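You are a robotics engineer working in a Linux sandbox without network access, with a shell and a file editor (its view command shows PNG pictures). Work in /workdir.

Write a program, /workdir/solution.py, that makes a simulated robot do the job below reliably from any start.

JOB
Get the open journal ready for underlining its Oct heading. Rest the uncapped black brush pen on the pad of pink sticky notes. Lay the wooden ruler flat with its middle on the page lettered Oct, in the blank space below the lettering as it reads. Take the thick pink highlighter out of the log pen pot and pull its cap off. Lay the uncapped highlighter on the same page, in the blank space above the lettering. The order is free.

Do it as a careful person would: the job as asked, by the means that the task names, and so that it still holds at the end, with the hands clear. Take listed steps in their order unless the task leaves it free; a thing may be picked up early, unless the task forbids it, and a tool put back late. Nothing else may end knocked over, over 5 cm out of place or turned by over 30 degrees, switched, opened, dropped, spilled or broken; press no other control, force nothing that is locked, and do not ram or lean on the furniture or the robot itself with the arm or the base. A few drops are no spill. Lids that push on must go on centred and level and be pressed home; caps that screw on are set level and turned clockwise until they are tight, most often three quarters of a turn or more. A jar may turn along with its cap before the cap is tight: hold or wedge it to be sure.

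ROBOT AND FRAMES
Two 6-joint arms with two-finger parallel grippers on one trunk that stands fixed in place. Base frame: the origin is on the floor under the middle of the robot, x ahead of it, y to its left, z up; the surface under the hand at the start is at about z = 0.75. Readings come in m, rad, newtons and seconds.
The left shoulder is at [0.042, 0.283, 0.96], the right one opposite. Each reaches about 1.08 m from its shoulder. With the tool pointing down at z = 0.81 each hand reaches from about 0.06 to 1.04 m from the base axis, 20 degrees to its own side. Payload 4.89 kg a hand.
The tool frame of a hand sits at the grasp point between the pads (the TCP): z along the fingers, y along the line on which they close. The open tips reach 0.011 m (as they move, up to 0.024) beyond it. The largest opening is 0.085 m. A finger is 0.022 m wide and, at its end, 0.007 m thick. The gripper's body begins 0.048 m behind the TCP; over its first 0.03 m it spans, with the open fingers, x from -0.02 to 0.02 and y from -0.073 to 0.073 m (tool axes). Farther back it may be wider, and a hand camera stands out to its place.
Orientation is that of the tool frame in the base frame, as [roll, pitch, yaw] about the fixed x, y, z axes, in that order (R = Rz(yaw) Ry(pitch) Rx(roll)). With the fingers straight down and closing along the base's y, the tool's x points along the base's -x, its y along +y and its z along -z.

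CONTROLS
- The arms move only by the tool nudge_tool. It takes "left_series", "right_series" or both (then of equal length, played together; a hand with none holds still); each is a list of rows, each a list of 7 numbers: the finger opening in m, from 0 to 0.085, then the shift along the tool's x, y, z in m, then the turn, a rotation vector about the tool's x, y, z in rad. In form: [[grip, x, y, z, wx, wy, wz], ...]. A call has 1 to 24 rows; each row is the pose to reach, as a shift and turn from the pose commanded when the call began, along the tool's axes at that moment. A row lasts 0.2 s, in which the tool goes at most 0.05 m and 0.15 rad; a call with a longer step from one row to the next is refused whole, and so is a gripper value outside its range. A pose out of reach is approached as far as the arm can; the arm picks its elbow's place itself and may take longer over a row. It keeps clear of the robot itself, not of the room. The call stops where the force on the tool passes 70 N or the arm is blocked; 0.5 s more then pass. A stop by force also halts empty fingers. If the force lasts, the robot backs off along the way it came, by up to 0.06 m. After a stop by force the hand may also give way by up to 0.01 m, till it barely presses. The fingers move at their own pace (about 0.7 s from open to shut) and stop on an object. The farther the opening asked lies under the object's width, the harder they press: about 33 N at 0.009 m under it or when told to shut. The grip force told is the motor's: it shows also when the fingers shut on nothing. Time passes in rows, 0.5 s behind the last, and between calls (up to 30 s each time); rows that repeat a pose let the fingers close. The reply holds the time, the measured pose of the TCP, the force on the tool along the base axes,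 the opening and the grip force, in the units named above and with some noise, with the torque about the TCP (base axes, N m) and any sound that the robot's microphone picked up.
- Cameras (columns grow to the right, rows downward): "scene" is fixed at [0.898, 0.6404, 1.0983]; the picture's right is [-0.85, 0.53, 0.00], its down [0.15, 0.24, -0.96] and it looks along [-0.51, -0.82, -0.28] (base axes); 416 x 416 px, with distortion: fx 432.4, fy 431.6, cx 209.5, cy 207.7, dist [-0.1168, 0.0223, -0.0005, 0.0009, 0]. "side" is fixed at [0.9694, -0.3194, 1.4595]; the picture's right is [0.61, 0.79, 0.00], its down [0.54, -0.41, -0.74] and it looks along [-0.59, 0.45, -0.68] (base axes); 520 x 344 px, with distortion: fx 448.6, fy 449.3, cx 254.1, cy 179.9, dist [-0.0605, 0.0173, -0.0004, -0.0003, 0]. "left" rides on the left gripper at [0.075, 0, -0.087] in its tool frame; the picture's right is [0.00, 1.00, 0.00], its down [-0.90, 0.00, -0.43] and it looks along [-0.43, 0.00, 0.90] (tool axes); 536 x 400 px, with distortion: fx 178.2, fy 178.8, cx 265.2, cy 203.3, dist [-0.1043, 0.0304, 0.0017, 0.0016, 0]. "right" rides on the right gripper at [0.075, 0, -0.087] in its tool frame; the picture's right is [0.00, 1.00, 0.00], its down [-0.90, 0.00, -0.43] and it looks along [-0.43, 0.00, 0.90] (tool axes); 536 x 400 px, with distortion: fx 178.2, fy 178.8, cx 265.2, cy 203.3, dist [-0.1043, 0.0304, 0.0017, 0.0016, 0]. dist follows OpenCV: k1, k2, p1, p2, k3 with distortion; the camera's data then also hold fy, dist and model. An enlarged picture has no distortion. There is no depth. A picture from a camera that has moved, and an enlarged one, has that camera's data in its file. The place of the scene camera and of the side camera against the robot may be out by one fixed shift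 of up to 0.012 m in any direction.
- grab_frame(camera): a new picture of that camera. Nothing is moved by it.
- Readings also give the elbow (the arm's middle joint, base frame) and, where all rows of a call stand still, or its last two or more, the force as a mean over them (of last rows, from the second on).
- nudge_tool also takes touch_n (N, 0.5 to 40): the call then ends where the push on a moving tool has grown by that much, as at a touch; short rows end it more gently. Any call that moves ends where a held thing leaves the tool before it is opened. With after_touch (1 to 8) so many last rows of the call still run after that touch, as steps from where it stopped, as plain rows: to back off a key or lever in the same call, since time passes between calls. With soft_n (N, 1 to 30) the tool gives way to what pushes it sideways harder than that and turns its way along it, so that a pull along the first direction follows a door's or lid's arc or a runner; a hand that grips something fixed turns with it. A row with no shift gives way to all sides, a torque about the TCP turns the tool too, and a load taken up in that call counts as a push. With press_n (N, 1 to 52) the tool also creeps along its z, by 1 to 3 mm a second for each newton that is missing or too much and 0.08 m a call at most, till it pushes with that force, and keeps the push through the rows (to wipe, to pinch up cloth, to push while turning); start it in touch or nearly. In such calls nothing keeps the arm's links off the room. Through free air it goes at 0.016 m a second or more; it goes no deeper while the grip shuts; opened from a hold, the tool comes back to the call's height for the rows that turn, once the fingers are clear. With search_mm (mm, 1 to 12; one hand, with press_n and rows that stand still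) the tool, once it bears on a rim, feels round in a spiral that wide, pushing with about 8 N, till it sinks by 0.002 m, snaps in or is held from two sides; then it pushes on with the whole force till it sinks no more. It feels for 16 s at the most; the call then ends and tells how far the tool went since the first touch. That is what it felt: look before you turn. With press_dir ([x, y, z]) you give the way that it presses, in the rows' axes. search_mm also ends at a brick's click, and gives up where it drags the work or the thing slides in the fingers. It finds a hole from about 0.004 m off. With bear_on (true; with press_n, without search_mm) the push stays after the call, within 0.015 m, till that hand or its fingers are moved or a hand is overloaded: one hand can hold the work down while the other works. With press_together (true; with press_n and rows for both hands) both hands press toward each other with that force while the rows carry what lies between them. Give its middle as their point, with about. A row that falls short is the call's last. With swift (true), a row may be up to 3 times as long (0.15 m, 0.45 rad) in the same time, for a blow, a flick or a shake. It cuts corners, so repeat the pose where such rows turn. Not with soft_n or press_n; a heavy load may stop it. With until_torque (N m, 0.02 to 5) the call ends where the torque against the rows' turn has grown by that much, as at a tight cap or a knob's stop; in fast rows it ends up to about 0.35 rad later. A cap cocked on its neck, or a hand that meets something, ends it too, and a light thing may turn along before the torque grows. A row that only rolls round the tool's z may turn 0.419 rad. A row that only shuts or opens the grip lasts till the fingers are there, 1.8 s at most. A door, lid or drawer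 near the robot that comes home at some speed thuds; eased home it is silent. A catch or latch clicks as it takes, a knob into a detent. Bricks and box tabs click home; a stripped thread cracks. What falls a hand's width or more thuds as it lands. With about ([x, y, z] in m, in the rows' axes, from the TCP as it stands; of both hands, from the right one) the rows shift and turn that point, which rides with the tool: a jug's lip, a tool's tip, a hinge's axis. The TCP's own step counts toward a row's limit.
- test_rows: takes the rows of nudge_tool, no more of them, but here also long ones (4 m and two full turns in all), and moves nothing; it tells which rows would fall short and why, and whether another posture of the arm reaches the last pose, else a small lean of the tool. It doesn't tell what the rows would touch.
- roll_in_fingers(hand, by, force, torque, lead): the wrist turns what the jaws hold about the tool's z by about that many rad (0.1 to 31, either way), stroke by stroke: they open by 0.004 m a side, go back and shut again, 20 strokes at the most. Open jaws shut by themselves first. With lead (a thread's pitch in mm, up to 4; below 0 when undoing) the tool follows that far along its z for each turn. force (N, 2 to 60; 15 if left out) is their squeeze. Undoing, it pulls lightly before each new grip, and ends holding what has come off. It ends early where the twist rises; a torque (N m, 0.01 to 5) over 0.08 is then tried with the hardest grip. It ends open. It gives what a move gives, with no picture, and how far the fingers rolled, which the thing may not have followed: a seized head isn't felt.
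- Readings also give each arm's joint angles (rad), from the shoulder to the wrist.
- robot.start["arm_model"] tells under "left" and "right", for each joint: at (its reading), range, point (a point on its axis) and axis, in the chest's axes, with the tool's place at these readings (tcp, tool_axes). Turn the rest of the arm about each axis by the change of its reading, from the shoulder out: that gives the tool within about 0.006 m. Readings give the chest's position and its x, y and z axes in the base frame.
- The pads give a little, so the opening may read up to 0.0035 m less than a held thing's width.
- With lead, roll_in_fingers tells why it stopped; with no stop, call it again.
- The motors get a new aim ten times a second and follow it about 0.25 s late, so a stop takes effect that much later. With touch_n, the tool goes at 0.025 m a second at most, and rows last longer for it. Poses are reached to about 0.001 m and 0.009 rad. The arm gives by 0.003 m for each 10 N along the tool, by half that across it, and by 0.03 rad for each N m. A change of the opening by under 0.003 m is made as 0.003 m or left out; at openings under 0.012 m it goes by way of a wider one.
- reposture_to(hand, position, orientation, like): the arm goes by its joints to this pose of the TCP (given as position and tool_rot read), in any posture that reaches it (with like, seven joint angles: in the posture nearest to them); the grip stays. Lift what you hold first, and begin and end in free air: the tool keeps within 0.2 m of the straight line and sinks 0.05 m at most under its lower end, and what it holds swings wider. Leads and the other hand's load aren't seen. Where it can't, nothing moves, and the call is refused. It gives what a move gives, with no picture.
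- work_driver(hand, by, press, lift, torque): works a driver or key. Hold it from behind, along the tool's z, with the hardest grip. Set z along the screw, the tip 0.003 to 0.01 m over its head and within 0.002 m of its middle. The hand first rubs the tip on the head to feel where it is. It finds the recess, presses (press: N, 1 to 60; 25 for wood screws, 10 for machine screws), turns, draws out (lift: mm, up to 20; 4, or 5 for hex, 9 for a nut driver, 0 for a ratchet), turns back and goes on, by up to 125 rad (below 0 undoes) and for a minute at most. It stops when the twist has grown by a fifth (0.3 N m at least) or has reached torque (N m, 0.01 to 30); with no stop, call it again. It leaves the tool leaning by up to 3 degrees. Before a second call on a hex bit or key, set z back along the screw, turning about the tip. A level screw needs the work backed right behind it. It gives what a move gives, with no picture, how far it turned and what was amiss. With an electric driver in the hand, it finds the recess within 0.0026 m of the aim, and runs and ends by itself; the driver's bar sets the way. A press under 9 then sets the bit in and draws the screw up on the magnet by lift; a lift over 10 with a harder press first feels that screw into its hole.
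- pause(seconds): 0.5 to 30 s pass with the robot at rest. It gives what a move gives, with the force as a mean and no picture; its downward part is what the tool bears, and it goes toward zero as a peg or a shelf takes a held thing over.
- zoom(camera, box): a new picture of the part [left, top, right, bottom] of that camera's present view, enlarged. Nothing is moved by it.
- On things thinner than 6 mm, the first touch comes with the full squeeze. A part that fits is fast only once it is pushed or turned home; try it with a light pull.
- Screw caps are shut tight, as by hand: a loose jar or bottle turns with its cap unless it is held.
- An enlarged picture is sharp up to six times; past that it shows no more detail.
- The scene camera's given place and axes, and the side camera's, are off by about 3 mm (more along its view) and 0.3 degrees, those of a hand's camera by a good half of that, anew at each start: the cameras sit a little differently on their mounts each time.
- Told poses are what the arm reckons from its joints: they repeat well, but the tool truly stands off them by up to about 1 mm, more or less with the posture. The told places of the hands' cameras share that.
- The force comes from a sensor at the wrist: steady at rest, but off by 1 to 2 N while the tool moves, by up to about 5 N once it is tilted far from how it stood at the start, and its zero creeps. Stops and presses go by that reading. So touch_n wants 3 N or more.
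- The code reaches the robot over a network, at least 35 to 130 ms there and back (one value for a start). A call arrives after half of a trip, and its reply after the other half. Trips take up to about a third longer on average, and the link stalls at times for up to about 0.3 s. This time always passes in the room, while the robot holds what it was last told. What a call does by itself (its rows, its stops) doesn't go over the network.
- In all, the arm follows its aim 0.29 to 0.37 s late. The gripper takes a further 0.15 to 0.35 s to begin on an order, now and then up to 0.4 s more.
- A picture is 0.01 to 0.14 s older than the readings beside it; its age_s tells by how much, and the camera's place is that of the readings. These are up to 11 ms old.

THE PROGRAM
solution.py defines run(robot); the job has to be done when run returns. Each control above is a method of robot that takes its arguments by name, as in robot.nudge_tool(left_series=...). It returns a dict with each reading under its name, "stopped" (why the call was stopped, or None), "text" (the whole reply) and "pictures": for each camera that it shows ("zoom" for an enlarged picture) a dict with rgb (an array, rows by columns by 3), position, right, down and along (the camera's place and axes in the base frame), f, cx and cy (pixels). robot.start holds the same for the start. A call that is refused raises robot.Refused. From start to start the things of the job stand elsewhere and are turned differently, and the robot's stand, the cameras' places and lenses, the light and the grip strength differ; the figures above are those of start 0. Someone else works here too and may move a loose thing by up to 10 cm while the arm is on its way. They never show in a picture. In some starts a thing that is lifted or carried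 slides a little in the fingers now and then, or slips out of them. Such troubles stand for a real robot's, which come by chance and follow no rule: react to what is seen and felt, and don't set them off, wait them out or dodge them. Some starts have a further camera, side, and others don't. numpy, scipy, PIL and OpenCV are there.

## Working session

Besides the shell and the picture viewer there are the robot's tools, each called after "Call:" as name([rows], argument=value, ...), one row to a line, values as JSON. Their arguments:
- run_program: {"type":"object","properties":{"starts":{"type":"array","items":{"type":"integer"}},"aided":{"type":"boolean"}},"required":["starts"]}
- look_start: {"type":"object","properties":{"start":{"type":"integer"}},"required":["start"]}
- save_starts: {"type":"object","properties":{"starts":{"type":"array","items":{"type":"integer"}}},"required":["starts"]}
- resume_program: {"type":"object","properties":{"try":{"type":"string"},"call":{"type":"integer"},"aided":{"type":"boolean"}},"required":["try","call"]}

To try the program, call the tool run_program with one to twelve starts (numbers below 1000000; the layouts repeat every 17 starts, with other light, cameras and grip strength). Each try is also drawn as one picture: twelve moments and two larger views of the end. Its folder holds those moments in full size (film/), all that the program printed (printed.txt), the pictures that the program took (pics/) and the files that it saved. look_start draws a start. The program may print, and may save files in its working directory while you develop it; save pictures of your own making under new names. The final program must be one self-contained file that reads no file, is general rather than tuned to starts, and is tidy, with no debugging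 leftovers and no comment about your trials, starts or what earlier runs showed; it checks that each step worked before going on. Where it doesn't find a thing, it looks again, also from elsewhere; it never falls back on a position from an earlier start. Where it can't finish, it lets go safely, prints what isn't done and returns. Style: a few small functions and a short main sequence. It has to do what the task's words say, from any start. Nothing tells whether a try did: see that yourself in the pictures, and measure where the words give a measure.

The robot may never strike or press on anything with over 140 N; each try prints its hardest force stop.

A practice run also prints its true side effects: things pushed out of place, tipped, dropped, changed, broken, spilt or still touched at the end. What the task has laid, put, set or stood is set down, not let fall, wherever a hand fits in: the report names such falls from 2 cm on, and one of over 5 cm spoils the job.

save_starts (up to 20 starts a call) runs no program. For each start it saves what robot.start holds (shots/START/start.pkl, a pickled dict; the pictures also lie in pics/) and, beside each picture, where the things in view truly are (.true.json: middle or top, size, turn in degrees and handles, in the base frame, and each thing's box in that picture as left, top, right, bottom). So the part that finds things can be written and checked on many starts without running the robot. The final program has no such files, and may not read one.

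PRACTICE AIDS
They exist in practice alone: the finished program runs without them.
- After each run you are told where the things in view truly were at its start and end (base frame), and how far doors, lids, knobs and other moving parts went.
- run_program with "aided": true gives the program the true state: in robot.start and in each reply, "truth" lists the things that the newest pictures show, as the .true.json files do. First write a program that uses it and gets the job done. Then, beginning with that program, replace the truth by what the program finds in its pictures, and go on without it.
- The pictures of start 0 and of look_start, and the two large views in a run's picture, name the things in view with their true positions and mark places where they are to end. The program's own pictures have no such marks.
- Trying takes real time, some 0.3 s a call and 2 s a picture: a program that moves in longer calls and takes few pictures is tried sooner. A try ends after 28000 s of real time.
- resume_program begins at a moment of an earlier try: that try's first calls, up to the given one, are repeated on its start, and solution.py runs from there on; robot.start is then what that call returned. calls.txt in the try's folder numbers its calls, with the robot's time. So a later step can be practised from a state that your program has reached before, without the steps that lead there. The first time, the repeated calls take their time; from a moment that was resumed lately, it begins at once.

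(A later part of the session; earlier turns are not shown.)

```bash
cd /workdir/dev; cat main.py
```

```text
"""Gets the journal ready: pen on the pink pad, ruler below Oct, uncapped highlighter above it.

Everything is found with the hand cameras. Two kinds of vector are used throughout:
  spot: [x, y, heading] of a thing that lies on the desk
  pose: [x, y, z, lean about x, lean about y, yaw] of a hand; no lean means fingers down
"""
from collections import namedtuple

import cv2
import numpy as np
from numpy.linalg import norm
from scipy import ndimage
from scipy.optimize import minimize
from scipy.spatial.transform import Rotation

DESK = 0.75
PAGE = DESK + 0.007
PAD_TOP = DESK + 0.010
POT_RIM = DESK + 0.064

# Heights of the TCP.
CARRY = DESK + 0.056
HOVER = DESK + 0.12
TRAVEL = DESK + 0.21
LOOK = DESK + 0.32

HANDS = ("left", "right")
PARK = {"left": [0.42, 0.45, LOOK, 0, 0, 0], "right": [0.42, -0.45, LOOK, 0, 0, 0]}
CAMERA_BEHIND = 0.075
FARTHEST_LOOK = 0.8
MOST_ROWS = 20
UNSEEN = 0.3  # what a colour map reads outside the picture and behind the fingers
NARROW = np.ones((25, 25))  # pixels; a pen or a stroke of ink is narrower
QUARTER = np.pi / 2

# From the middle of the open journal, as it reads: (up the page, to the left).
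BELOW_LETTERING = (-0.063, -0.07)
ABOVE_LETTERING = (0.073, -0.07)
CAP_TO_BARREL = 0.065  # from the top of the cap to the middle of the barrel
BARREL_DEPTH = 0.014  # from the left hand's TCP to the barrel in its fingers


class NotDone(Exception):
    """A step could not be finished."""


# ---------------------------------------------------------------- geometry

def offset(spot, ahead, left=0.0, turn=0.0):
    """The spot that lies so far ahead and to the left of another."""
    c, s = np.cos(spot[2]), np.sin(spot[2])
    return np.array([spot[0] + c * ahead - s * left, spot[1] + s * ahead + c * left, spot[2] + turn])


def relative(spot, origin):
    """How far spot lies ahead and to the left of origin, and how far it is turned from it."""
    return offset([0, 0, -origin[2]], *(spot[:2] - origin[:2]), spot[2])


def within(spot, goal, along, across):
    return all(abs(relative(spot, goal)[:2]) < [along, across])


def facing(spot, heading):
    """The spot, turned end for end if that brings it nearer to the heading."""
    return np.r_[spot[:2], heading + (spot[2] - heading + QUARTER) % np.pi - QUARTER]


def over(spot, z):
    return np.array([spot[0], spot[1], z, 0, 0, spot[2]])


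def shifted(pose, shift):
    return pose + np.r_[shift, 0, 0, 0]


def tool_axes(pose):
    """The tool's x, y and z in the base frame, as rows."""
    turn = Rotation.from_rotvec([pose[3], pose[4], 0]) * Rotation.from_euler("z", pose[5])
    return (turn.as_matrix() * [-1, 1, -1]).T


def backed(pose, distance):
    """The pose, drawn back along the fingers."""
    return shifted(pose, -distance * tool_axes(pose)[2])


def lean_along(up):
    """The lean that tips the vertical onto a direction."""
    across = np.array([-up[1], up[0]])
    return across * np.arctan2(norm(across), up[2]) / max(norm(across), 1e-9)


def tip_reach(opening):
    """How far the fingertips stand beyond the TCP."""
    return np.interp(opening, [0.016, 0.025, 0.034, 0.046, 0.06, 0.085],
                     [0.024, 0.0238, 0.0231, 0.0216, 0.0188, 0.011])


def grid(centre, reach, step):
    """Points around a centre, as far as reach along both axes or along each."""
    ticks = [c + np.arange(-r, r + step / 2, step) for c, r in zip(centre, np.broadcast_to(reach, 2))]
    return np.stack(np.meshgrid(*ticks, indexing="ij"), -1)


def level(z):
    """The horizontal plane at z, as a map from xy to points."""
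    return lambda xy: np.insert(xy, 2, z, axis=-1)


# ---------------------------------------------------------------- colours, each as a map from 0 to 1

def ramp(value, zero, one):
    return np.clip((value - zero) / (one - zero), 0, 1)


def tones(rgb):
    """Log brightness, and red and blue against green, which exposure changes little."""
    r, g, b = cv2.split(np.log(cv2.GaussianBlur(rgb.astype(np.float32), (0, 0), 0.7) + 4))
    return r, r - g, b - g


def pink(rgb):
    _, red, blue = tones(rgb)
    return ramp(red + blue, 0.05, 0.3) * ramp(red - blue, -0.1, -0.02)


def deep_pink(rgb):
    _, red, blue = tones(rgb)
    return ramp(red + blue, 0.1, 0.6) * ramp(blue, -0.12, 0.0) * pink(rgb)


def pink_on_desk(rgb):
    """Pink, even where the light bleaches it; against paper, it stands out little."""
    _, red, blue = tones(rgb)
    return np.maximum(pink(rgb), 0.6 * ramp(blue, -0.3, -0.1) * ramp(red - blue, -0.2, -0.08))


def black(rgb):
    bright = tones(rgb)[0]
    around = cv2.morphologyEx(bright, cv2.MORPH_CLOSE, NARROW, borderValue=0)
    return ramp(around - bright, 0.3, 0.8)


def black_with_label(rgb):
    """Narrow and colourless, or black on paper; shadows keep the colour of what they fall on."""
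    bright, red, blue = tones(rgb)
    plain = ramp(blue, -0.5, -0.28) * ramp(abs(red), 0.33, 0.22) * ramp(red + blue, 0.38, 0.25)
    body = plain * ramp(cv2.morphologyEx(bright, cv2.MORPH_CLOSE, NARROW, borderValue=0) - bright, 0.45, 0.9)
    label = np.minimum(cv2.morphologyEx(plain, cv2.MORPH_TOPHAT, NARROW), cv2.dilate(body, NARROW, iterations=3))
    return np.maximum(body, 0.8 * label)


def white(rgb):
    bright, red, blue = tones(rgb)
    return ramp(blue, -0.35, -0.12) * ramp(red, 0.25, 0.12) * ramp(bright, 4.3, 4.7)


def pale_wood(rgb):
    _, red, blue = tones(rgb)
    wood = ramp(blue, -0.8, -0.3) * ramp(red - blue, 0.12, 0.25) * (1 - black(rgb)) * (1 - pink(rgb))
    return cv2.morphologyEx(wood, cv2.MORPH_OPEN, np.ones((5, 5)))


def bare_desk(rgb):
    blue = cv2.blur(tones(rgb)[2], (3, 3))
    return ramp(abs(blue - np.median(blue)), 0.25, 0.15) * (1 - black(rgb))


def ink(rgb):
    darkest = cv2.blur(rgb.min(axis=2), (2, 2))
    return ramp(cv2.morphologyEx(darkest, cv2.MORPH_BLACKHAT, NARROW) / 255, 0.08, 0.3)


# length and width of the outline, the height it is seen at, and the contrast it needs
Thing = namedtuple("Thing", "name colour length width z contrast")
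JOURNAL = Thing("journal", white, 0.284, 0.212, PAGE + 0.002, 0.4)
PAD = Thing("pad of sticky notes", pink, 0.076, 0.076, PAD_TOP, 0.55)
PEN = Thing("brush pen", black_with_label, 0.14, 0.011, DESK + 0.011, 0.38)
RULER = Thing("ruler", pale_wood, 0.312, 0.034, DESK + 0.005, 0.24)
MARKER = Thing("highlighter", deep_pink, 0.118, 0.016, DESK + 0.012, 0.4)
CAP = Thing("highlighter's cap", pink_on_desk, 0.032, 0.017, DESK + 0.009, 0.6)
CAP_TOP = Thing("top of the cap", pink_on_desk, 0.016, 0.016, DESK + 0.032, 0.45)


# ---------------------------------------------------------------- reading pictures

def reader(picture, colour):
    """A function that tells how much of the colour the picture shows at points in the room."""
    values = colour(picture["rgb"])
    k1, k2, p1, p2, k3 = picture.get("dist", np.zeros(5))

    def read(points):
        ray = points - picture["position"]
        depth = np.maximum(ray @ picture["along"], 1e-3)
        x, y = ray @ picture["right"] / depth, ray @ picture["down"] / depth
        r = x * x + y * y
        u = picture["f"] * (x * k + 2 * p1 * x * y + p2 * (r + 2 * x * x))
        v = picture.get("fy", picture["f"]) * (y * k + p1 * (r + 2 * y * y) + 2 * p2 * x * y)
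        seen = ndimage.map_coordinates(values, [v + picture["cy"], u + picture["cx"]], order=1, cval=UNSEEN)
        clear_of_fingers = y < np.where(abs(x) < 0.1, 0.55, 0.05)
        return np.where(clear_of_fingers, seen, UNSEEN)

    return read


def outline(length, width):
    """Points in and around the two halves of a rectangle's edge, and weights that sum a half to its contrast."""
    points, weights = [], []
    for depth in np.array([-1, -0.6, -0.25, 0.25, 0.6, 1]) * min(0.008, 0.45 * width):
        points += [(t * length, width / 2 - depth) for t in np.linspace(-0.47, 0.47, 36)]
        points += [(length / 2 - depth, t * width) for t in np.linspace(-0.35, 0.35, 12)]
        weights += [np.sign(depth)] * 48
    return np.array([points, np.negative(points)]), 2 * np.array(weights) / len(weights)


def agreed(one, other):
    """The contrast of an outline: mainly that of its weaker half, so a single edge counts little."""
    return (one + other) / 2 - 0.4 * abs(one - other)


def turned(points, angle):
    c, s = np.cos(angle), np.sin(angle)
    return points @ [[c, s], [-s, c]]


def climb(score, guess, steps):
    """The best score near a guess, and where it is."""
    simplex = np.vstack([guess, guess + np.diag(steps)])
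    best = minimize(lambda v: -score(v), guess, method="Nelder-Mead", options={"initial_simplex": simplex})
    return -best.fun, best.x


def match(picture, thing, centre, reach, plane=None):
    """The contrast and spot of the best fit of a thing's outline within reach of centre."""
    step = 0.003
    plane = plane or level(thing.z)
    read = reader(picture, thing.colour)
    points, weights = outline(thing.length, thing.width)
    rim = int(norm(points, axis=2).max() / step) + 2
    places = grid(centre, np.add(reach, rim * step), step)
    view = read(plane(places)).astype(np.float32)
    fits = []
    for heading in np.linspace(-QUARTER, QUARTER, 12 + int(300 * thing.length), endpoint=False):
        kernel = np.zeros((2 * rim + 1, 2 * rim + 1), np.float32)
        np.add.at(kernel, tuple(np.rint(turned(points[0], heading).T / step).astype(int) + rim), weights)
        scores = agreed(cv2.filter2D(view, -1, kernel), cv2.filter2D(view, -1, cv2.flip(kernel, -1)))
        _, peak, _, (column, row) = cv2.minMaxLoc(scores[rim:-rim, rim:-rim])
        fits.append((peak, *places[row + rim, column + rim], heading))
    return climb(lambda spot: agreed(*read(plane(spot[:2] + turned(points, spot[2]))) @ weights),
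                 np.array(max(fits)[1:]), [0.002, 0.002, 0.003 / thing.length])


def colour_at(picture, colour, spot, length, width, z):
    """The mean of a colour over a level rectangle."""
    patch = turned(grid((0, 0), 0.5, 0.025) * [length, width], spot[2]) + spot[:2]
    return reader(picture, colour)(level(z)(patch)).mean()


def raised_pink(pictures, centre, reach):
    """The middle of the largest body above the pot's rim that is pink in both pictures, or None."""
    places = grid(centre, reach, 0.004)
    cells = np.array([level(z)(places) for z in np.arange(POT_RIM + 0.006, POT_RIM + 0.07, 0.004)])
    filled = np.all([reader(picture, deep_pink)(cells) > 0.6 for picture in pictures], axis=0)
    labels, count = ndimage.label(ndimage.binary_dilation(filled, iterations=2))
    bodies = [cells[filled & (labels == n + 1)] for n in range(count)]
    bodies = [body for body in bodies if len(body) > 40 and np.ptp(body[:, 2]) > 0.025]
    return max(bodies, key=len).mean(axis=0) if bodies else None


def match_upright(pictures, middle):
    """The contrast, and the top and lean, of the highlighter's upper part seen from two sides."""
    reads = [reader(picture, deep_pink) for picture in pictures]
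    downward = np.linspace(0.004, 0.066, 24)[:, None, None]
    outward = np.array([-3.5, -2, -0.8, 0.8, 2, 3.5])[:, None] / 1000
    weights = -np.sign(outward[:, 0]) / 3

    def score(rod):
        top, down = rod[:3], tool_axes(np.r_[rod, 0])[2]
        total = 0
        for picture, read in zip(pictures, reads):
            side = np.cross(down, top - picture["position"])
            side /= norm(side)
            far = np.cross(side, down)
            for edge in (side, -side):
                total += 0.4 * read(top + downward * down + (0.0083 + outward) * edge).mean(axis=0) @ weights
            total += 0.2 * read(top + 0.0075 * far + outward * (far - down) * 0.7) @ weights
        return total / len(pictures)

    rods = [np.r_[middle - rise * tool_axes(np.r_[middle, lean, 0])[2], lean]
            for lean in grid((0, 0), 0.7, 0.1).reshape(-1, 2) for rise in (0.022, 0.032)]
    rod = max(rods, key=score)
    for _ in range(2):
        contrast, rod = climb(score, rod, [0.003, 0.003, 0.004, 0.06, 0.06])
    return contrast, rod


# ---------------------------------------------------------------- the robot

class Rig:
    """The two arms and their cameras, and where each thing was last known to be."""

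    def __init__(self, robot):
        self.robot = robot
        self.state = robot.start
        self.opening = dict.fromkeys(HANDS, 0.085)
        self.last = {}
        self.views = []
        self.reading = None

    def pose(self, hand):
        axes = Rotation.from_euler("xyz", self.state[f"{hand}_tool_rot"]).as_matrix().T
        lean = lean_along(-axes[2])
        ahead = Rotation.from_rotvec([*lean, 0]).inv().apply(-axes[0])
        return np.r_[self.state[f"{hand}_position"], lean, np.arctan2(ahead[1], ahead[0])]

    def spot(self, hand):
        return self.pose(hand)[[0, 1, 5]]

    def width(self, hand):
        return self.state[f"{hand}_gripper_width"]

    def holds(self, hand):
        return self.width(hand) > self.opening[hand] + 0.005

    def row(self, hand, pose):
        now = self.pose(hand)
        turn = Rotation.from_matrix(tool_axes(now) @ tool_axes(pose).T).as_rotvec()
        return np.r_[self.opening[hand], tool_axes(now) @ (pose - now)[:3], turn].tolist()

    def move(self, goals, step=0.04, **options):
        """Straight to the poses, by step per row; False if the move was stopped or fell short."""
        while True:
            gaps = np.array([goal - self.pose(hand) for hand, goal in goals.items()])
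            turns = norm(gaps[:, 3:5], axis=1) + abs(gaps[:, 5])
            count = int(max(norm(gaps[:, :3], axis=1).max(), turns.max() / 3) / step) + 1
            paths = {hand: np.linspace(self.pose(hand), goal, count + 1)[1:MOST_ROWS + 1]
                     for hand, goal in goals.items()}
            rows = {f"{hand}_series": [self.row(hand, pose) for pose in path] for hand, path in paths.items()}
            self.state = self.robot.nudge_tool(**rows, **options)
            short = max(norm((path[-1] - self.pose(hand))[:3]) for hand, path in paths.items())
            if self.state["stopped"] or short > 0.012:
                return False
            if count <= MOST_ROWS:
                return True

    def to_height(self, hand, z, step=0.02, **options):
        pose = self.pose(hand)
        return self.move({hand: shifted(pose, [0, 0, z - pose[2]])}, step, **options)

    def lower(self, hand, z):
        """Gently down to z or to a touch; an early touch is felt for a second time."""
        for _ in range(2):
            self.to_height(hand, z, 0.003, touch_n=3.5)
            if self.pose(hand)[2] < z + 0.012:
                return

    def grip(self, hand, opening):
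        self.opening[hand] = max(opening, 0.0)
        self.state = self.robot.nudge_tool(**{f"{hand}_series": [[self.opening[hand]] + [0.0] * 6]})

    def travel(self, goals, opening=0.06):
        """Empty hands go to their poses above all that is on the desk; a hand with none parks."""
        goals = {hand: np.array(goals.get(hand, PARK[hand]), float) for hand in HANDS}
< truncated lines 367-407 >
..., 0.25))
                for pair in views for picture in pair]
        for contrast, spot in sorted(fits, key=lambda fit: -fit[0]):
            if contrast > 0.6 * thing.contrast:
                yield spot


def find(rig, thing):
    """The spot of a lying thing, measured from straight above."""
    for guess in guesses(rig, thing):
        for _ in range(2):
            contrast, spot = match(rig.look_down(guess), thing, guess, 0.12)
            if contrast > thing.contrast and norm(spot[:2] - guess[:2]) < 0.03:
                rig.last[thing] = spot
                return spot
            if contrast < 0.7 * thing.contrast:
                break
            guess = spot
    raise NotDone(f"the {thing.name} was not found")


def find_space(rig, space):
    """The spot of a blank space on the Oct page, headed along the lettering.

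    Oct is on the right-hand page, the only one that is blank at its top and foot; that tells
    which way up the journal reads.
    """
    middle = offset(find(rig, JOURNAL), 0, turn=QUARTER)
    if rig.reading is None:
        picture = rig.look_down(middle, TRAVEL + 0.03)
        rig.reading = min((middle[2], middle[2] + np.pi), key=lambda up: sum(
            colour_at(picture, ink, offset(facing(middle, up), *blank), 0.04, 0.11, PAGE)
            for blank in (BELOW_LETTERING, ABOVE_LETTERING)))
    return offset(facing(middle, rig.reading), *space, turn=-QUARTER)


def find_in_pot(rig):
    """The top and lean of the highlighter where it stands in the pot, or None."""
    for views in rig.surveys():
        for rough in (raised_pink(pair, (0.55, 0), 0.42) for pair in views[::-1]):
            for _ in range(2):
                if rough is None:
                    break
                pair = rig.look_from_both_sides(min(rough[0], FARTHEST_LOOK), rough[1], DESK + 0.27, 0.3)
                aimed, rough = rough, raised_pink(pair, rough, 0.15)
                if rough is not None and norm(rough[:2] - aimed[:2]) < 0.015:
                    contrast, rod = match_upright(pair, rough)
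                    if contrast > 0.4:
                        return rod
    return None


def find_free_spot(rig):
    """A place in front of the robot with bare desk all round it."""
    centre = np.array([0.42, 0.03])
    places = grid(centre, 0.3, 0.003)
    bare = reader(rig.look_down(centre), bare_desk)(level(DESK)(places)) > 0.5
    room = np.minimum(ndimage.distance_transform_edt(ndimage.median_filter(bare, 3)) * 0.003, 0.14)
    gaps = abs(places - centre)
    merit = np.where((gaps < [0.06, 0.15]).all(axis=2), room - 0.1 * norm(gaps, axis=2), -1)
    return np.r_[places.reshape(-1, 2)[merit.argmax()], -QUARTER]


def headed_to_rim(rig, spot, distance):
    """The spot, headed to the end where the cap's dark rim shows at that distance."""
    picture = rig.look_down(spot, HOVER + 0.03)
    return max((spot, offset(spot, 0, turn=np.pi)), key=lambda end: max(
        colour_at(picture, black, offset(end, distance + slide), 0.002, 0.008, MARKER.z + 0.005)
        for slide in np.linspace(-0.007, 0.007, 15)))


def cap_stands(rig):
    """Whether the cap stands on end where it was last."""
    place = rig.last[CAP]
    for _ in range(2):
        picture = rig.look_down(place, TRAVEL)
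        standing, place = match(picture, CAP_TOP, place, 0.04)
    return standing > max(CAP_TOP.contrast, 1.25 * match(picture, CAP, place, 0.02)[0])


# ---------------------------------------------------------------- handling things

def pinch(rig, hand, thing):
    """Closes the fingers along the surface that they touch; True if they hold the thing.

    The tips grow longer as they close, so the hand rises before it squeezes: clear of the
    surface, except for the ruler, whose thin edges are only caught by tips that bear on it.
    """
    growth = tip_reach(thing.width) - tip_reach(rig.opening[hand])
    rig.grip(hand, thing.width + 0.004)
    rig.to_height(hand, rig.pose(hand)[2] + growth + (-0.0018 if thing is RULER else 0.001))
    rig.grip(hand, thing.width - 0.011)
    return abs(rig.width(hand) - thing.width) < 0.005


def pick(rig, hand, thing, spot, along):
    """Grips a lying thing from above, so far along from its middle; False if it has moved or was missed."""
    opening = thing.width + 0.018
    rig.travel({hand: over(offset(spot, along), HOVER + 0.03)}, opening)
    if not rig.to_height(hand, CARRY, 0.005, touch_n=5):
        return False
    contrast, seen = match(rig.picture(hand), thing, spot, 0.03)
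    _, aside, turn = relative(facing(seen, spot[2]), spot)
    if contrast < 0.3 * thing.contrast or abs(aside) > 0.01 or abs(turn) > 0.15:
        return False
    rig.move({hand: over(offset(spot, along, 0.6 * aside), CARRY)})
    rig.lower(hand, DESK + tip_reach(opening) - 0.008)
    if pinch(rig, hand, thing):
        return True
    rig.grip(hand, opening)
    return False


def carry(rig, hand, thing, poses):
    """Takes what the hand holds through the poses; False as soon as it is lost."""
    for pose in poses:
        if not rig.holds(hand):
            break
        arrived = rig.move({hand: pose}, 0.02)
        rig.last[thing] = rig.spot(hand)
        if rig.holds(hand) and not arrived:
            raise NotDone(f"the {thing.name} could not be carried to its place")
    return rig.holds(hand)


def set_down(rig, hand, surface):
    """Lowers what the hand holds and lets it settle between the fingers; False if it fell."""
    width = rig.width(hand)
    rig.lower(hand, surface + tip_reach(width) + 0.001)
    held = rig.holds(hand)
    rig.grip(hand, width + 0.004)
    rig.grip(hand, width + 0.018)
    rig.to_height(hand, max(HOVER, rig.pose(hand)[2]), 0.012)
    return held


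def transfer(rig, thing, spot, way, surface, along=0.0, height=CARRY):
    """Moves a lying thing through the spots of a way and lays it at the last; False on a miss or slip."""
    hand = "left" if spot[1] + way[-1][1] > 0 else "right"
    spot = facing(spot, 0)
    if not pick(rig, hand, thing, spot, along):
        return False
    spots = [spot]
    for goal in way:
        spots.append(facing(goal, np.clip(spots[-1][2], -0.9, 0.9)))
    poses = [over(offset(goal, along), height) for goal in spots]
    return carry(rig, hand, thing, poses) and set_down(rig, hand, surface)


def grip_places(count, shift):
    """Where along a thing to grip in each attempt: mostly its middle, at times beside it."""
    return np.resize([0, 0, shift, -shift], count)


def draw_from_pot(rig, rod):
    """The right hand takes the highlighter by its cap and draws it out along its length."""
    pose = np.r_[rod, facing([0, 0, np.arctan2(-rod[3], rod[4])], 0)[2]]
    down = tool_axes(pose)[2]
    rig.travel({"right": backed(pose, 0.06)}, 0.045)
    rig.last[MARKER] = rig.spot("right")
    body = rod[:3] + np.linspace(0.01, 0.06, 20)[:, None] * down
    if reader(rig.picture("right"), deep_pink)(body).mean() < 0.55:
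        return False
    if not rig.move({"right": pose}, 0.005, touch_n=4):
        return False
    rig.grip("right", 0)
    return carry(rig, "right", MARKER, [shifted(pose, 0.075 * down / down[2])])


def take_from_pot(rig, rod, free):
    """The right hand brings the capped highlighter from the pot to the free spot."""
    return draw_from_pot(rig, rod) and carry(rig, "right", MARKER, [over([*free[:2], 0], TRAVEL - 0.02)])


def take_from_desk(rig, spot, free, along):
    """The left hand brings a fallen highlighter to the free spot, its heading turned to the right."""
    grasp = facing(spot, 0)
    goal = offset(free, 0, turn=np.pi * (np.cos(grasp[2] - spot[2]) < 0))
    return pick(rig, "left", MARKER, grasp, along) and carry(
        rig, "left", MARKER, [over(rig.spot("left"), HOVER), over(goal, HOVER)])


def take_barrel(rig, left):
    """The left hand grips the barrel that sticks out of the right, as it sees it lie."""
    x, y, z = tool_axes(left)
    barrel = MARKER._replace(length=0.124)
    contrast, seen = match(rig.picture("left"), barrel, (0, 0), 0.025,
                           lambda xy: left[:3] + BARREL_DEPTH * z + xy @ [-x, y])
    ahead, aside, turn = offset(facing(seen, 0), barrel.length / 2 - CAP_TO_BARREL)
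    if contrast > 0.5 * MARKER.contrast and abs(turn) < 0.6:
        left = left + np.r_[aside * y - ahead * x, 0, 0, turn]
    rig.move({"left": backed(left, 0.04)}, 0.02)
    rig.move({"left": left}, 0.005, touch_n=5)
    rig.grip("left", 0)


def take_cap(rig, right):
    """The right hand grips the cap that sticks out of the left."""
    rig.move({"right": backed(right, 0.04)}, 0.02)
    rig.move({"right": right}, 0.005, touch_n=5)
    rig.grip("right", 0)


def pull_apart(rig):
    """The right hand pulls along the barrel; True if the cap came off."""
    right, barrel = rig.pose("right"), tool_axes(rig.pose("left"))[0]
    rig.move({"right": shifted(right, -0.078 * barrel * np.sign(barrel @ tool_axes(right)[2]))}, 0.004)
    return all(map(rig.holds, HANDS)) or "pop" in str(rig.state.get("heard"))


def uncap(rig, free):
    """The hands meet in a V over the free spot and pull; True if the cap came off.

    Either hand may bring the highlighter: the right one along the cap, or the left across the barrel.
    """
    middle = [free[0], free[1], DESK + 0.07]
    yaw = rig.pose("left")[5] if rig.holds("left") else -QUARTER
    meeting = {"left": backed(np.r_[middle, -QUARTER / 2, 0, yaw], BARREL_DEPTH),
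               "right": backed(np.r_[middle, QUARTER / 2, 0, 0], CAP_TO_BARREL)}
    for _ in range(4):
        bringer, taker, take = ("left", "right", take_cap) if rig.holds("left") else ("right", "left", take_barrel)
        rig.grip(taker, 0.055)
        rig.move({taker: backed(meeting[taker], 0.09)})
        if not carry(rig, bringer, MARKER, [meeting[bringer]]):
            return False
        take(rig, meeting[taker])
        if all(map(rig.holds, HANDS)) and pull_apart(rig):
            rig.last[CAP] = rig.spot("right")
            return True
    raise NotDone("the highlighter's cap does not come off")


def put_parts_down(rig, goal, free):
    """The left hand lays the barrel at goal, the right stands the cap at free; True if the barrel was laid."""
    goal = facing(goal, rig.pose("left")[5])
    before = np.r_[goal[:2] + (free - goal)[:2] * 0.4, goal[2]]
    laid = carry(rig, "left", MARKER, [over(before, CARRY + 0.01), over(goal, CARRY)]) and set_down(rig, "left", PAGE)
    rig.to_height("left", TRAVEL)
    rig.move({"left": np.array(PARK["left"])})
    if carry(rig, "right", CAP, [over([*free[:2], 0], CARRY)]):
        set_down(rig, "right", DESK)
    return laid


def tip_cap_upright(rig, spot):
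    """Takes the lying cap, headed to its open end, with a leaning hand and turns it a quarter onto that end."""
    hand = "left" if spot[1] > 0 else "right"
    yaw = facing(spot, 0)[2]
    lean = QUARTER / 2 - 0.085 * np.cos(yaw - spot[2])  # the hand leans less to its camera's side
    aside = np.array([np.sin(spot[2]), -np.cos(spot[2])])
    lying = backed(np.r_[spot[:2], DESK + 0.03, lean * aside, yaw], 0.02)
    upright = backed(np.r_[spot[:2], DESK + 0.036, (lean - QUARTER) * aside, yaw], 0.02)
    rig.travel({hand: shifted(lying, [0, 0, 0.06])}, 0.036)
    rig.lower(hand, lying[2] - 0.028)
    rig.to_height(hand, rig.pose(hand)[2] + 0.001)
    rig.grip(hand, 0)
    if carry(rig, hand, CAP, [lying, upright]):
        rig.lower(hand, upright[2] - 0.028)
        rig.grip(hand, 0.022)
    rig.grip(hand, 0.04)


# ---------------------------------------------------------------- the steps
# Each step looks first, acts until it sees its result, and tells whether it had to act.

def rest_pen(rig):
    fell = False
    for attempt, along in enumerate(grip_places(10, 0.05)):
        pad, pen = find(rig, PAD), find(rig, PEN)
        if within(pen, pad, 0.02, 0.02) and not fell:
            return attempt > 0
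        # The pen is longer than the pad, so it is laid with its side to the ruler.
        ruler = rig.last[RULER] if RULER in rig.last else find(rig, RULER)
        gap = min((offset(ruler, t * RULER.length)[:2] - pad[:2] for t in np.linspace(-0.5, 0.5, 30)), key=norm)
        goal = np.r_[pad[:2], np.arctan2(gap[1], gap[0]) + QUARTER if norm(gap) < 0.13 else pen[2]]
        fell = not transfer(rig, PEN, pen, [np.r_[pad[:2], pen[2]], goal], PAD_TOP, along)
    raise NotDone("the pen does not stay on the pad")


def lay_ruler(rig):
    fell = False
    for attempt, along in enumerate(grip_places(20, 0.07)):
        # Toward the page's outer edge, the ruler weighs less on the arched page opposite.
        goal = offset(find_space(rig, BELOW_LETTERING), 0.028)
        ruler = find(rig, RULER)
        if within(ruler, goal, 0.018, 0.014) and abs(np.sin(ruler[2] - goal[2])) < 0.15 and not fell:
            return attempt > 0
        # It crosses the journal's edge aslant: right beside that edge, it could not be gripped.
        aslant = offset(goal, 0, turn=-0.45)
        fell = not transfer(rig, RULER, ruler, [np.r_[ruler[:2], aslant[2]], aslant, goal], PAGE + 0.001, along)
    raise NotDone("the ruler does not stay below the lettering")


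def lay_highlighter(rig):
    fell = False
    for attempt, along in enumerate(grip_places(12, 0.02)):
        goal = find_space(rig, ABOVE_LETTERING)
        uncapped = CAP in rig.last
        rod = None if uncapped else find_in_pot(rig)
        spot = find(rig, MARKER) if rod is None else None
        if uncapped and within(spot, goal, 0.018, 0.016) and not fell:
            return attempt > 0
        free = find_free_spot(rig)
        if uncapped:
            ready = take_from_desk(rig, spot, free, along)
        elif rod is None:
            ready = take_from_desk(rig, headed_to_rim(rig, spot, 0.031), free, 0) and uncap(rig, free)
        else:
            ready = take_from_pot(rig, rod, free) and uncap(rig, free)
        fell = not (ready and put_parts_down(rig, goal, free))
    raise NotDone("the highlighter does not lie uncapped above the lettering")


def stand_cap(rig):
    for attempt in range(8):
        if CAP not in rig.last or cap_stands(rig):
            return attempt > 0
        spot = find(rig, CAP)
        if not cap_stands(rig):
            tip_cap_upright(rig, headed_to_rim(rig, spot, 0.014))
    raise NotDone("the cap does not stand upright")


def let_go(rig):
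    for hand in HANDS:
        if rig.holds(hand):
            set_down(rig, hand, DESK)


def run(robot):
    rig = Rig(robot)
    for _ in range(4):
        acted, problems = False, []
        for step in (rest_pen, lay_ruler, lay_highlighter, stand_cap):
            try:
                acted |= step(rig)
            except (NotDone, robot.Refused) as problem:
                problems.append(f"{step.__name__}: {problem}")
                let_go(rig)
        if not acted and not problems:
            break
    rig.travel({})
    print("Not done: " + "; ".join(problems) if problems else "Done.")
```

```bash
cd /workdir/dev; for f in wrap.py build.sh sumlog.sh ed.py pics.py rematch.py offline.py truth.py mont.py; do echo "=== $f"; cat $f; done; ls; ls ../runs
```

```text
=== wrap.py


# ======== development wrapper
import pickle as _pk, time as _tm, traceback as _tb
np.set_printoptions(precision=4, suppress=True, linewidth=220)
_S = {'t': 0, 'n': 0, 'depth': 0, 'truth': {}}
_N = {'purple-ink brush pen': 'pen', 'sticky notes': 'pad', 'ruler': 'ruler', 'pink highlighter': 'hl', 'pink highlighter cap': 'cap', 'log pen pot': 'pot'}
def _log(*a):
    with open('log.txt', 'a') as f: print(f"{_S['t']:6.1f} #{_S['n']:03d}", ' ' * _S['depth'], *a, file=f)
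class _W:
    def __init__(s, r): s.r = r; s.start = r.start; s.Refused = r.Refused
    def __getattr__(s, n):
        def call(**k):
            o = getattr(s.r, n)(**k); _S['n'] += 1; _S['t'] = o.get('time', _S['t'])
            if o['stopped'] and 'as much as was asked' not in o['stopped']: _log('STOP', o['stopped'][:90], o['left_position'], o['right_position'])
            if n == 'nudge_tool':
                with open('moves.txt', 'a') as f:
                    for h in HANDS:
                        if h + '_series' in k: print(f"{_S['t']:6.1f} #{_S['n']:03d}", h[0], len(k[h + '_series']), round(k[h + '_series'][-1][0], 4), o[h + '_position'], o[h + '_tool_rot'], o[h + '_force'], o[h + '_moment'], o[h + '_gripper_width'], o[h + '_gripper_force'], (o['stopped'] or '')[28:60], file=f)
            if o.get('heard'): _log('HEARD', o['heard'])
            if 'short' in o['text'] or 'reach' in o['text']: _log('TEXT', [l for l in o['text'].split('\n') if 'short' in l or 'reach' in l])
            for t in o.get('truth') or []:
                if t['name'] in _N: _S['truth'][_N[t['name']]] = (t['centre'], t['yaw'], t['tilt'])
            return o
        return call
def _f(a):
    if isinstance(a, Thing): return a.name
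    if isinstance(a, (Rig, dict)) or callable(a): return ''
    if isinstance(a, (list, tuple)): return '(' + ' '.join(_f(b) for b in a) + ')'
    if isinstance(a, (float, np.floating)): return f'{a:.3f}'
    return str(a)
def _trace(name, args=True):
    fn = globals()[name]
    def w(*a, **k):
        _S['depth'] += 1
        try: r = fn(*a, **k)
        except Exception as e:
            _S['depth'] -= 1; _log(name, 'RAISED', repr(e)); raise
        _S['depth'] -= 1
        _log(name, _f(a if args is True else a[:args]), '->', _f(r), _S['truth'] if _S['truth'] and name in ('pick', 'set_down', 'pull_apart', 'take_barrel', 'draw_from_pot', 'tip_cap_upright') else '')
        return r
    w.__name__ = name
    globals()[name] = w
for _n in ('match', 'raised_pink', 'match_upright', 'find_space', 'find_free_spot', 'headed_to_rim', 'uncap', 'cap_stands', 'pick', 'set_down', 'draw_from_pot', 'take_barrel', 'take_cap', 'pull_apart', 'tip_cap_upright', 'rest_pen', 'lay_ruler', 'lay_highlighter', 'stand_cap'):
    if _n in globals(): _trace(_n)
_trace('carry', 3)
_grip = Rig.grip
def _g(s, hand, opening):
    _grip(s, hand, opening)
    if s.holds(hand) or opening < 0.001: _log('grip', hand, s.state[hand + '_gripper_width'], s.state[hand + '_gripper_force'], s.state[hand + '_position'], s.state[hand + '_force'])
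Rig.grip = _g
_run = run
def run(robot):
    try: _run(_W(robot))
    except Exception:
        _log(_tb.format_exc()); raise
    _log('cpu', _tm.process_time())
=== build.sh
#!/bin/bash
# usage: build.sh [extra files]  -> solution.py = main + wrapper + extras
cd /workdir; cat dev/main.py dev/wrap.py "$@" > solution.py; python3 -c "import ast;ast.parse(open('solution.py').read())"
=== sumlog.sh
#!/bin/bash
# compact view of a run's log
sed -e 's/{.*}//' -e "s/highlighter's //; s/pad of sticky notes/pad/; s/brush //; s/match ( //; s/stopped in row//; s/; the commanded.*now the//" $1/log.txt | sed -E 's/([0-9]\.[0-9]{3})[0-9]/\1/g; s/ +/ /g' | cut -c1-130
=== ed.py
class Ed:
    def __init__(s,f='/workdir/dev/main.py'): s.f=f; s.s=open(f).read()
    def cut(s,a,b,new):
        assert s.s.count(a)==1,(a,s.s.count(a))
        i=s.s.index(a); j=s.s.index(b,i) if b else len(s.s)
        s.s=s.s[:i]+new+s.s[j:]
    def rep(s,a,b):
        assert s.s.count(a)==1,(a,s.s.count(a))
        s.s=s.s.replace(a,b)
    def save(s): open(s.f,'w').write(s.s)
=== pics.py
import glob,json,re,numpy as np
from PIL import Image
def load(run):
    """call number -> picture dict"""
    d=f'/workdir/runs/{run}/'
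    calls=[int(l.split()[0]) for l in open(d+'calls.txt') if re.match(r'\d+ ',l) and l.split()[-1] in('zoom','grab_frame')]
    fs=sorted((f for f in glob.glob(d+'pics/*.png') if not f.split('/')[-1].startswith('000')),key=lambda f:int(f.split('/')[-1].split('_')[0]))
    assert len(fs)==len(calls),(len(fs),len(calls))
    out={}
    for c,f in zip(calls,fs):
        p={k:(np.array(v) if isinstance(v,list) else v) for k,v in json.load(open(f[:-3]+'json')).items()}
        p['rgb']=np.array(Image.open(f).convert('RGB')); p['file']=f; out[c]=p
    return out
def g(m): return np.uint8(np.dstack([np.clip(m,0,1)]*3)*255)
=== rematch.py
"""Re-runs the logged matches of a thing on the pictures of earlier runs."""
import sys,re
from pics import *; import main; from main import *
np.set_printoptions(precision=3,suppress=True,linewidth=200)
th=getattr(main,sys.argv[1])
for run in sys.argv[2:]:
    P=load(run); out=[]
    for l in open(f'/workdir/runs/{run}/log.txt'):
        m=re.search(r'#(\d+) +match \( '+th.name+r' \[(.*?)\] ([\d.]+)\) -> \(([-\d.]+) \[(.*?)\]',l)
        if m:
            c,sp=match(P[int(m[1])],th,np.array(m[2].split(),float),float(m[3]))
            out.append(f"{m[1]}{'h' if float(m[3])<0.1 else ''}:{c:.2f}({sp[0]*1e3:.0f},{sp[1]*1e3:.0f},{np.degrees(sp[2])%180:.0f})")
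    print(run,' '.join(out[:44]))
=== offline.py
import sys,time
from truth import *
from main import *
np.set_printoptions(precision=3,suppress=True,linewidth=200)
res={}
for s in range(int(sys.argv[1]),int(sys.argv[2])):
    T=truth(s); d=start(s)
    tr={JOURNAL:np.add(T['october page foot space']['top'][:2],[0.063,0.07]),PAD:T['sticky notes']['centre'][:2],PEN:T['purple-ink brush pen']['centre'][:2],RULER:T['ruler']['centre'][:2]}
    for th,c in [(PEN,tr[PEN])]:
        fits=[match(d['pictures'][h],th,(0.56,d["pictures"][h]["position"][1]),(0.29,0.33)) for h in HANDS]
        sc,sp=max(fits,key=lambda f:f[0]); e=norm(sp[:2]-c)
        res.setdefault(th.name,[]).append((sc,e))
        if e>0.02: print(s,th.name,round(sc,2),sp,c)
    pr=[d['pictures'][h] for h in HANDS]
for k,v in res.items():
    v=np.array(v); print(k,np.percentile(v[:,0],[0,5,50,100]),np.percentile(v[:,1],[50,90,100]))
=== truth.py
import json,glob,pickle
def truth(s):
    T={}
    for f in sorted(glob.glob(f'/workdir/shots/{s}/pics/*.true.json')):
        for t in json.load(open(f))['things']:
            T.setdefault(t['name'],t)
    return T
def start(s): return pickle.load(open(f'/workdir/shots/{s}/start.pkl','rb'))
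=== mont.py
import sys
from PIL import Image, ImageDraw
def mont(files,out,cols=3,cell=(536,400),label=True):
    rows=(len(files)+cols-1)//cols
    W=Image.new('RGB',(cell[0]*cols,cell[1]*rows))
    for i,f in enumerate(files):
        im=Image.open(f).convert('RGB') if isinstance(f,str) else Image.fromarray(f)
        k=min(cell[0]/im.width,cell[1]/im.height)
        im=im.resize((int(im.width*k),int(im.height*k)),Image.LANCZOS)
        if label and isinstance(f,str): ImageDraw.Draw(im).text((2,2),'/'.join(f.split('/')[-3::2]),fill=(0,255,255))
        W.paste(im,(cell[0]*(i%cols),cell[1]*(i//cols)))
    W.save(out)
if __name__=='__main__':
    mont(sys.argv[3:],'/workdir/dev/v.png',int(sys.argv[1]),(int(sys.argv[2]),int(int(sys.argv[2])*0.746)))
build.sh
ed.py
geo.py
head.py
lib0.py
m0.png
m1.png
m2.png
main.py
main_v1.py
mech1.py
mech2.py
mont.py
o1.txt
o2.txt
offline.py
pics.py
rematch.py
sumlog.sh
t1.py
t2.py
t3.py
t4.py
truth.py
v.png
wrap.py
x_ruler.py
002_start0
003_start0
004_start1
004_start2
004_start3
004_start4
004_start5
004_start6
004_start7
004_start8
005_start1
005_start3
005_start6
006_start4
006_start7
006_start8
007_start4
011_start0
012_start0
013_start0
014_start1
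014_start11
014_start2
014_start3
015_start0
016_start1
016_start10
016_start2
016_start4
016_start5
016_start9
```

```bash
cd /workdir/dev; sed -n 360,412p main.py; cat t4.py | head -60
```

```text
        self.opening[hand] = max(opening, 0.0)
        self.state = self.robot.nudge_tool(**{f"{hand}_series": [[self.opening[hand]] + [0.0] * 6]})

    def travel(self, goals, opening=0.06):
        """Empty hands go to their poses above all that is on the desk; a hand with none parks."""
        goals = {hand: np.array(goals.get(hand, PARK[hand]), float) for hand in HANDS}
        for hand in HANDS:
            if self.pose(hand)[2] < TRAVEL - 0.01:
                self.to_height(hand, TRAVEL, 0.03)
        self.opening = dict.fromkeys(HANDS, opening)
        high = {hand: shifted(goal, [0, 0, max(TRAVEL - goal[2], 0)]) for hand, goal in goals.items()}
        low = {hand: goal for hand, goal in goals.items() if goal[2] < TRAVEL}
        if not (self.move(high) and (not low or self.move(low, 0.02))):
            raise NotDone("an arm could not get to its place")

    def picture(self, hand):
        return self.robot.grab_frame(camera=hand)["pictures"][hand]

    def look_down(self, place, z=LOOK):
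        """An enlarged picture from straight above a place."""
        hand = "left" if place[1] > 0 else "right"
        self.travel({hand: [min(place[0] + CAMERA_BEHIND, FARTHEST_LOOK), place[1], z, 0, 0, 0]})
        lens = self.robot.start["pictures"][hand]
        box = np.array([-0.82, -1.12, 0.82, 0.08]) * lens["f"] + [lens["cx"], lens["cy"]] * 2
        return self.robot.zoom(camera=hand, box=[max(int(edge), 0) for edge in box])["pictures"]["zoom"]

    def look_from_both_sides(self, x, y, z, apart):
        self.travel({"left": [x, y + apart / 2, z, 0, 0, 0], "right": [x, y - apart / 2, z, 0, 0, 0]})
        return [self.picture(hand) for hand in HANDS]

    def surveys(self):
        """Pairs of pictures of the whole desk: the last ones, then new ones from other places."""
        if self.views:
            yield self.views
        for y, z in ((0.0, LOOK + 0.05), (0.12, LOOK), (-0.12, LOOK)):
            self.views = [self.look_from_both_sides(x, y, z, 0.4) for x in (0.45, 0.74)]
            yield self.views


# ---------------------------------------------------------------- finding things

def guesses(rig, thing):
    """Places worth a close look: where the thing was last, then its best fits over the desk."""
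    if thing in rig.last:
        yield rig.last[thing]
    for views in rig.surveys():
        fits = [match(picture, thing, (0.56, picture["position"][1]), (0.29, 0.25))
                for pair in views for picture in pair]
        for contrast, spot in sorted(fits, key=lambda fit: -fit[0]):
            if contrast > 0.6 * thing.contrast:
                yield spot


from truth import *; from main import *; from pics import load
import glob,re
np.set_printoptions(precision=2,suppress=True,linewidth=200)
def desk(rgb):
    r,red,blue=tones(rgb); m=(red-blue>0.6)&(r>4.2)&(r<5.5); return np.median(red[m]),np.median(blue[m]),m.mean()
rows=[]
for s in range(77):
    T=truth(s); d=start(s); c=np.array(T['october page foot space']['top']); R=T['ruler']
    for h in HANDS:
        p=d['pictures'][h]; rd=[reader(p,lambda im,i=i:tones(im)[i]) for i in range(3)]
        pts=level(c[2])(grid(c[:2],0.02,0.004)); v=[np.median(r(pts)) for r in rd]
        rp=np.array([np.r_[offset([*R['centre'][:2],np.radians(R['yaw'])],t)[:2],0.753] for t in np.linspace(-.14,.14,40)]); rb=rd[2](rp); rb=rb[rb!=UNSEEN]
        rows.append([*desk(p['rgb']),*v,*(np.percentile(rb,[10,50,90]) if len(rb)>10 else [np.nan]*3)])
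a=np.array(rows); u=a[(a[:,3]<5.5)&(a[:,3]>4)]
print(len(u),'desk',np.percentile(a[:,:3],[0,50,100],axis=0).T)
for i in (0,1): 
    k=np.polyfit(u[:,i],u[:,4+i],1); print('page vs desk',k,'sd',u[:,4+i].std(),'resid',(u[:,4+i]-np.polyval(k,u[:,i])).std())
print('ruler-desk',np.nanpercentile(a[:,6:]-a[:,1:2],[0,5,50,95,100],axis=0).T)
for d in sorted(glob.glob('../runs/01[146]*')):
    run=d.split('/')[-1]; P=load(run)
    m=re.search(r'#(\d+) +match \( journal \[.*-> \(([-\d.]+) \[(.*?)\]',open(d+'/log.txt').read()); p=P[int(m[1])]; c=np.array(m[3].split(),float)[:2]+[-.063,-.07]
    print(run,np.array(desk(p['rgb'])),np.array([np.median(reader(p,lambda im,i=i:tones(im)[i])(level(PAGE)(grid(c,0.02,0.004)))) for i in range(3)]),m[2])
```

```bash
cd /workdir/dev; cp main.py main_v2.py; python3 t4.py 2>&1 | tail -20; python3 rematch.py RULER 016_start4 016_start10 016_start1 016_start2 016_start5 016_start9
```

```text
33 desk [[ 0.19  0.26  0.39]
 [-0.71 -0.62 -0.54]
 [ 0.34  0.47  0.56]]
page vs desk [ 0.82 -0.21] sd 0.028068503905299885 resid 0.015336196969350731
page vs desk [0.47 0.28] sd 0.021514910482012265 resid 0.015102103679753934
ruler-desk [[0.12 0.16 0.2  0.27 0.34]
 [0.15 0.18 0.24 0.35 0.39]
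 [0.18 0.21 0.27 0.41 0.46]]
011_start0 [ 0.27 -0.65  0.58] [ 5.51  0.02 -0.04] 0.739
014_start1 [ 0.32 -0.66  0.63] [ 5.36  0.07 -0.07] 0.811
014_start11 [ 0.3  -0.71  0.63] [ 5.44  0.03 -0.06] 0.783
014_start2 [ 0.27 -0.68  0.61] [ 5.56  0.03 -0.06] 0.776
014_start3 [ 0.28 -0.66  0.62] [ 5.4   0.02 -0.04] 0.767
016_start1 [ 0.32 -0.66  0.64] [ 5.48  0.04 -0.05] 0.795
016_start10 [ 0.28 -0.65  0.6 ] [ 5.52  0.03 -0.04] 0.754
016_start2 [ 0.27 -0.68  0.61] [ 5.56  0.   -0.06] 0.775
016_start4 [ 0.39 -0.71  0.65] [ 5.56  0.07 -0.11] 0.650
016_start5 [ 0.32 -0.7   0.63] [ 5.22  0.07 -0.06] 0.801
016_start9 [ 0.27 -0.58  0.61] [5.4  0.03 0.  ] 0.777
016_start4 012:0.49(405,140,86) 039:0.48(405,141,86) 043h:0.25(408,134,86) 061:0.28(555,22,2) 063:0.28(540,66,88) 065:0.18(478,138,25) 067:0.40(540,59,89) 069:0.17(518,165,87) 071:0.22(567,153,112) 073:0.27(549,564,95) 075:0.20(501,530,174) 077:0.20(707,-396,170) 079:0.16(708,-374,0) 087:0.29(555,22,3) 089:0.27(554,25,1) 093h:0.27(535,51,91) 098:0.40(539,63,88) 100:0.29(555,19,4) 102:0.29(555,22,3) 104:0.26(554,27,180) 108h:0.29(537,54,89) 113:0.44(539,61,88) 115:0.30(539,63,88) 119h:0.20(538,56,90) 137:0.53(541,61,90) 139:0.37(542,53,90) 150:0.31(542,57,90) 161:0.29(555,20,3) 163:0.26(554,27,180) 167h:0.24(539,47,92) 172:0.26(555,25,1) 176h:0.26(537,55,91) 181:0.26(554,24,1) 185h:0.24(554,24,2) 197:0.26(555,28,0) 201h:0.12(538,29,7) 212:0.34(542,59,90) 214:0.28(555,23,3) 216:0.29(555,23,3) 218:0.26(555,27,1) 222h:0.27(539,52,92) 227:0.26(555,26,1) 231h:0.28(538,51,92) 236:0.26(554,29,180)
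016_start10 012:0.18(273,-342,91) 014:0.19(272,-236,91) 016:0.33(380,191,150) 018:0.30(431,160,150) 020:0.19(751,-508,180) 022:0.20(778,-547,1) 030:0.19(272,-323,91) 032:0.18(272,-205,88) 034:0.33(380,190,150) 036:0.30(431,160,150) 038:0.18(801,-428,1) 040:0.16(803,-425,1) 048:0.30(430,161,150) 075:0.33(377,193,149) 077:0.30(431,160,150) 079:0.30(431,160,150) 083h:0.30(444,153,149) 097:0.44(543,107,70) 099:0.45(544,111,70) 103h:0.31(548,117,70) 121:0.53(641,6,89) 174:0.53(641,6,89)
016_start1 012:0.43(412,265,16) 039:0.45(412,265,16) 043h:0.26(381,256,16) 056:0.35(451,227,66) 060h:0.28(436,200,65) 078:0.46(647,57,89) 130:0.47(647,57,89)
016_start2 012:0.37(343,200,95) 039:0.38(342,200,96) 043h:0.29(344,189,95) 061:0.49(594,56,90) 114:0.47(594,56,90)
016_start5 012:0.44(469,118,55) 040:0.45(469,118,55) 044h:0.27(451,91,55) 062:0.41(641,106,90) 114:0.42(641,106,90)
016_start9 012:0.39(363,311,50) 039:0.38(363,311,50) 043h:0.33(370,318,50) 061:0.70(592,57,89) 114:0.69(592,57,90)
```

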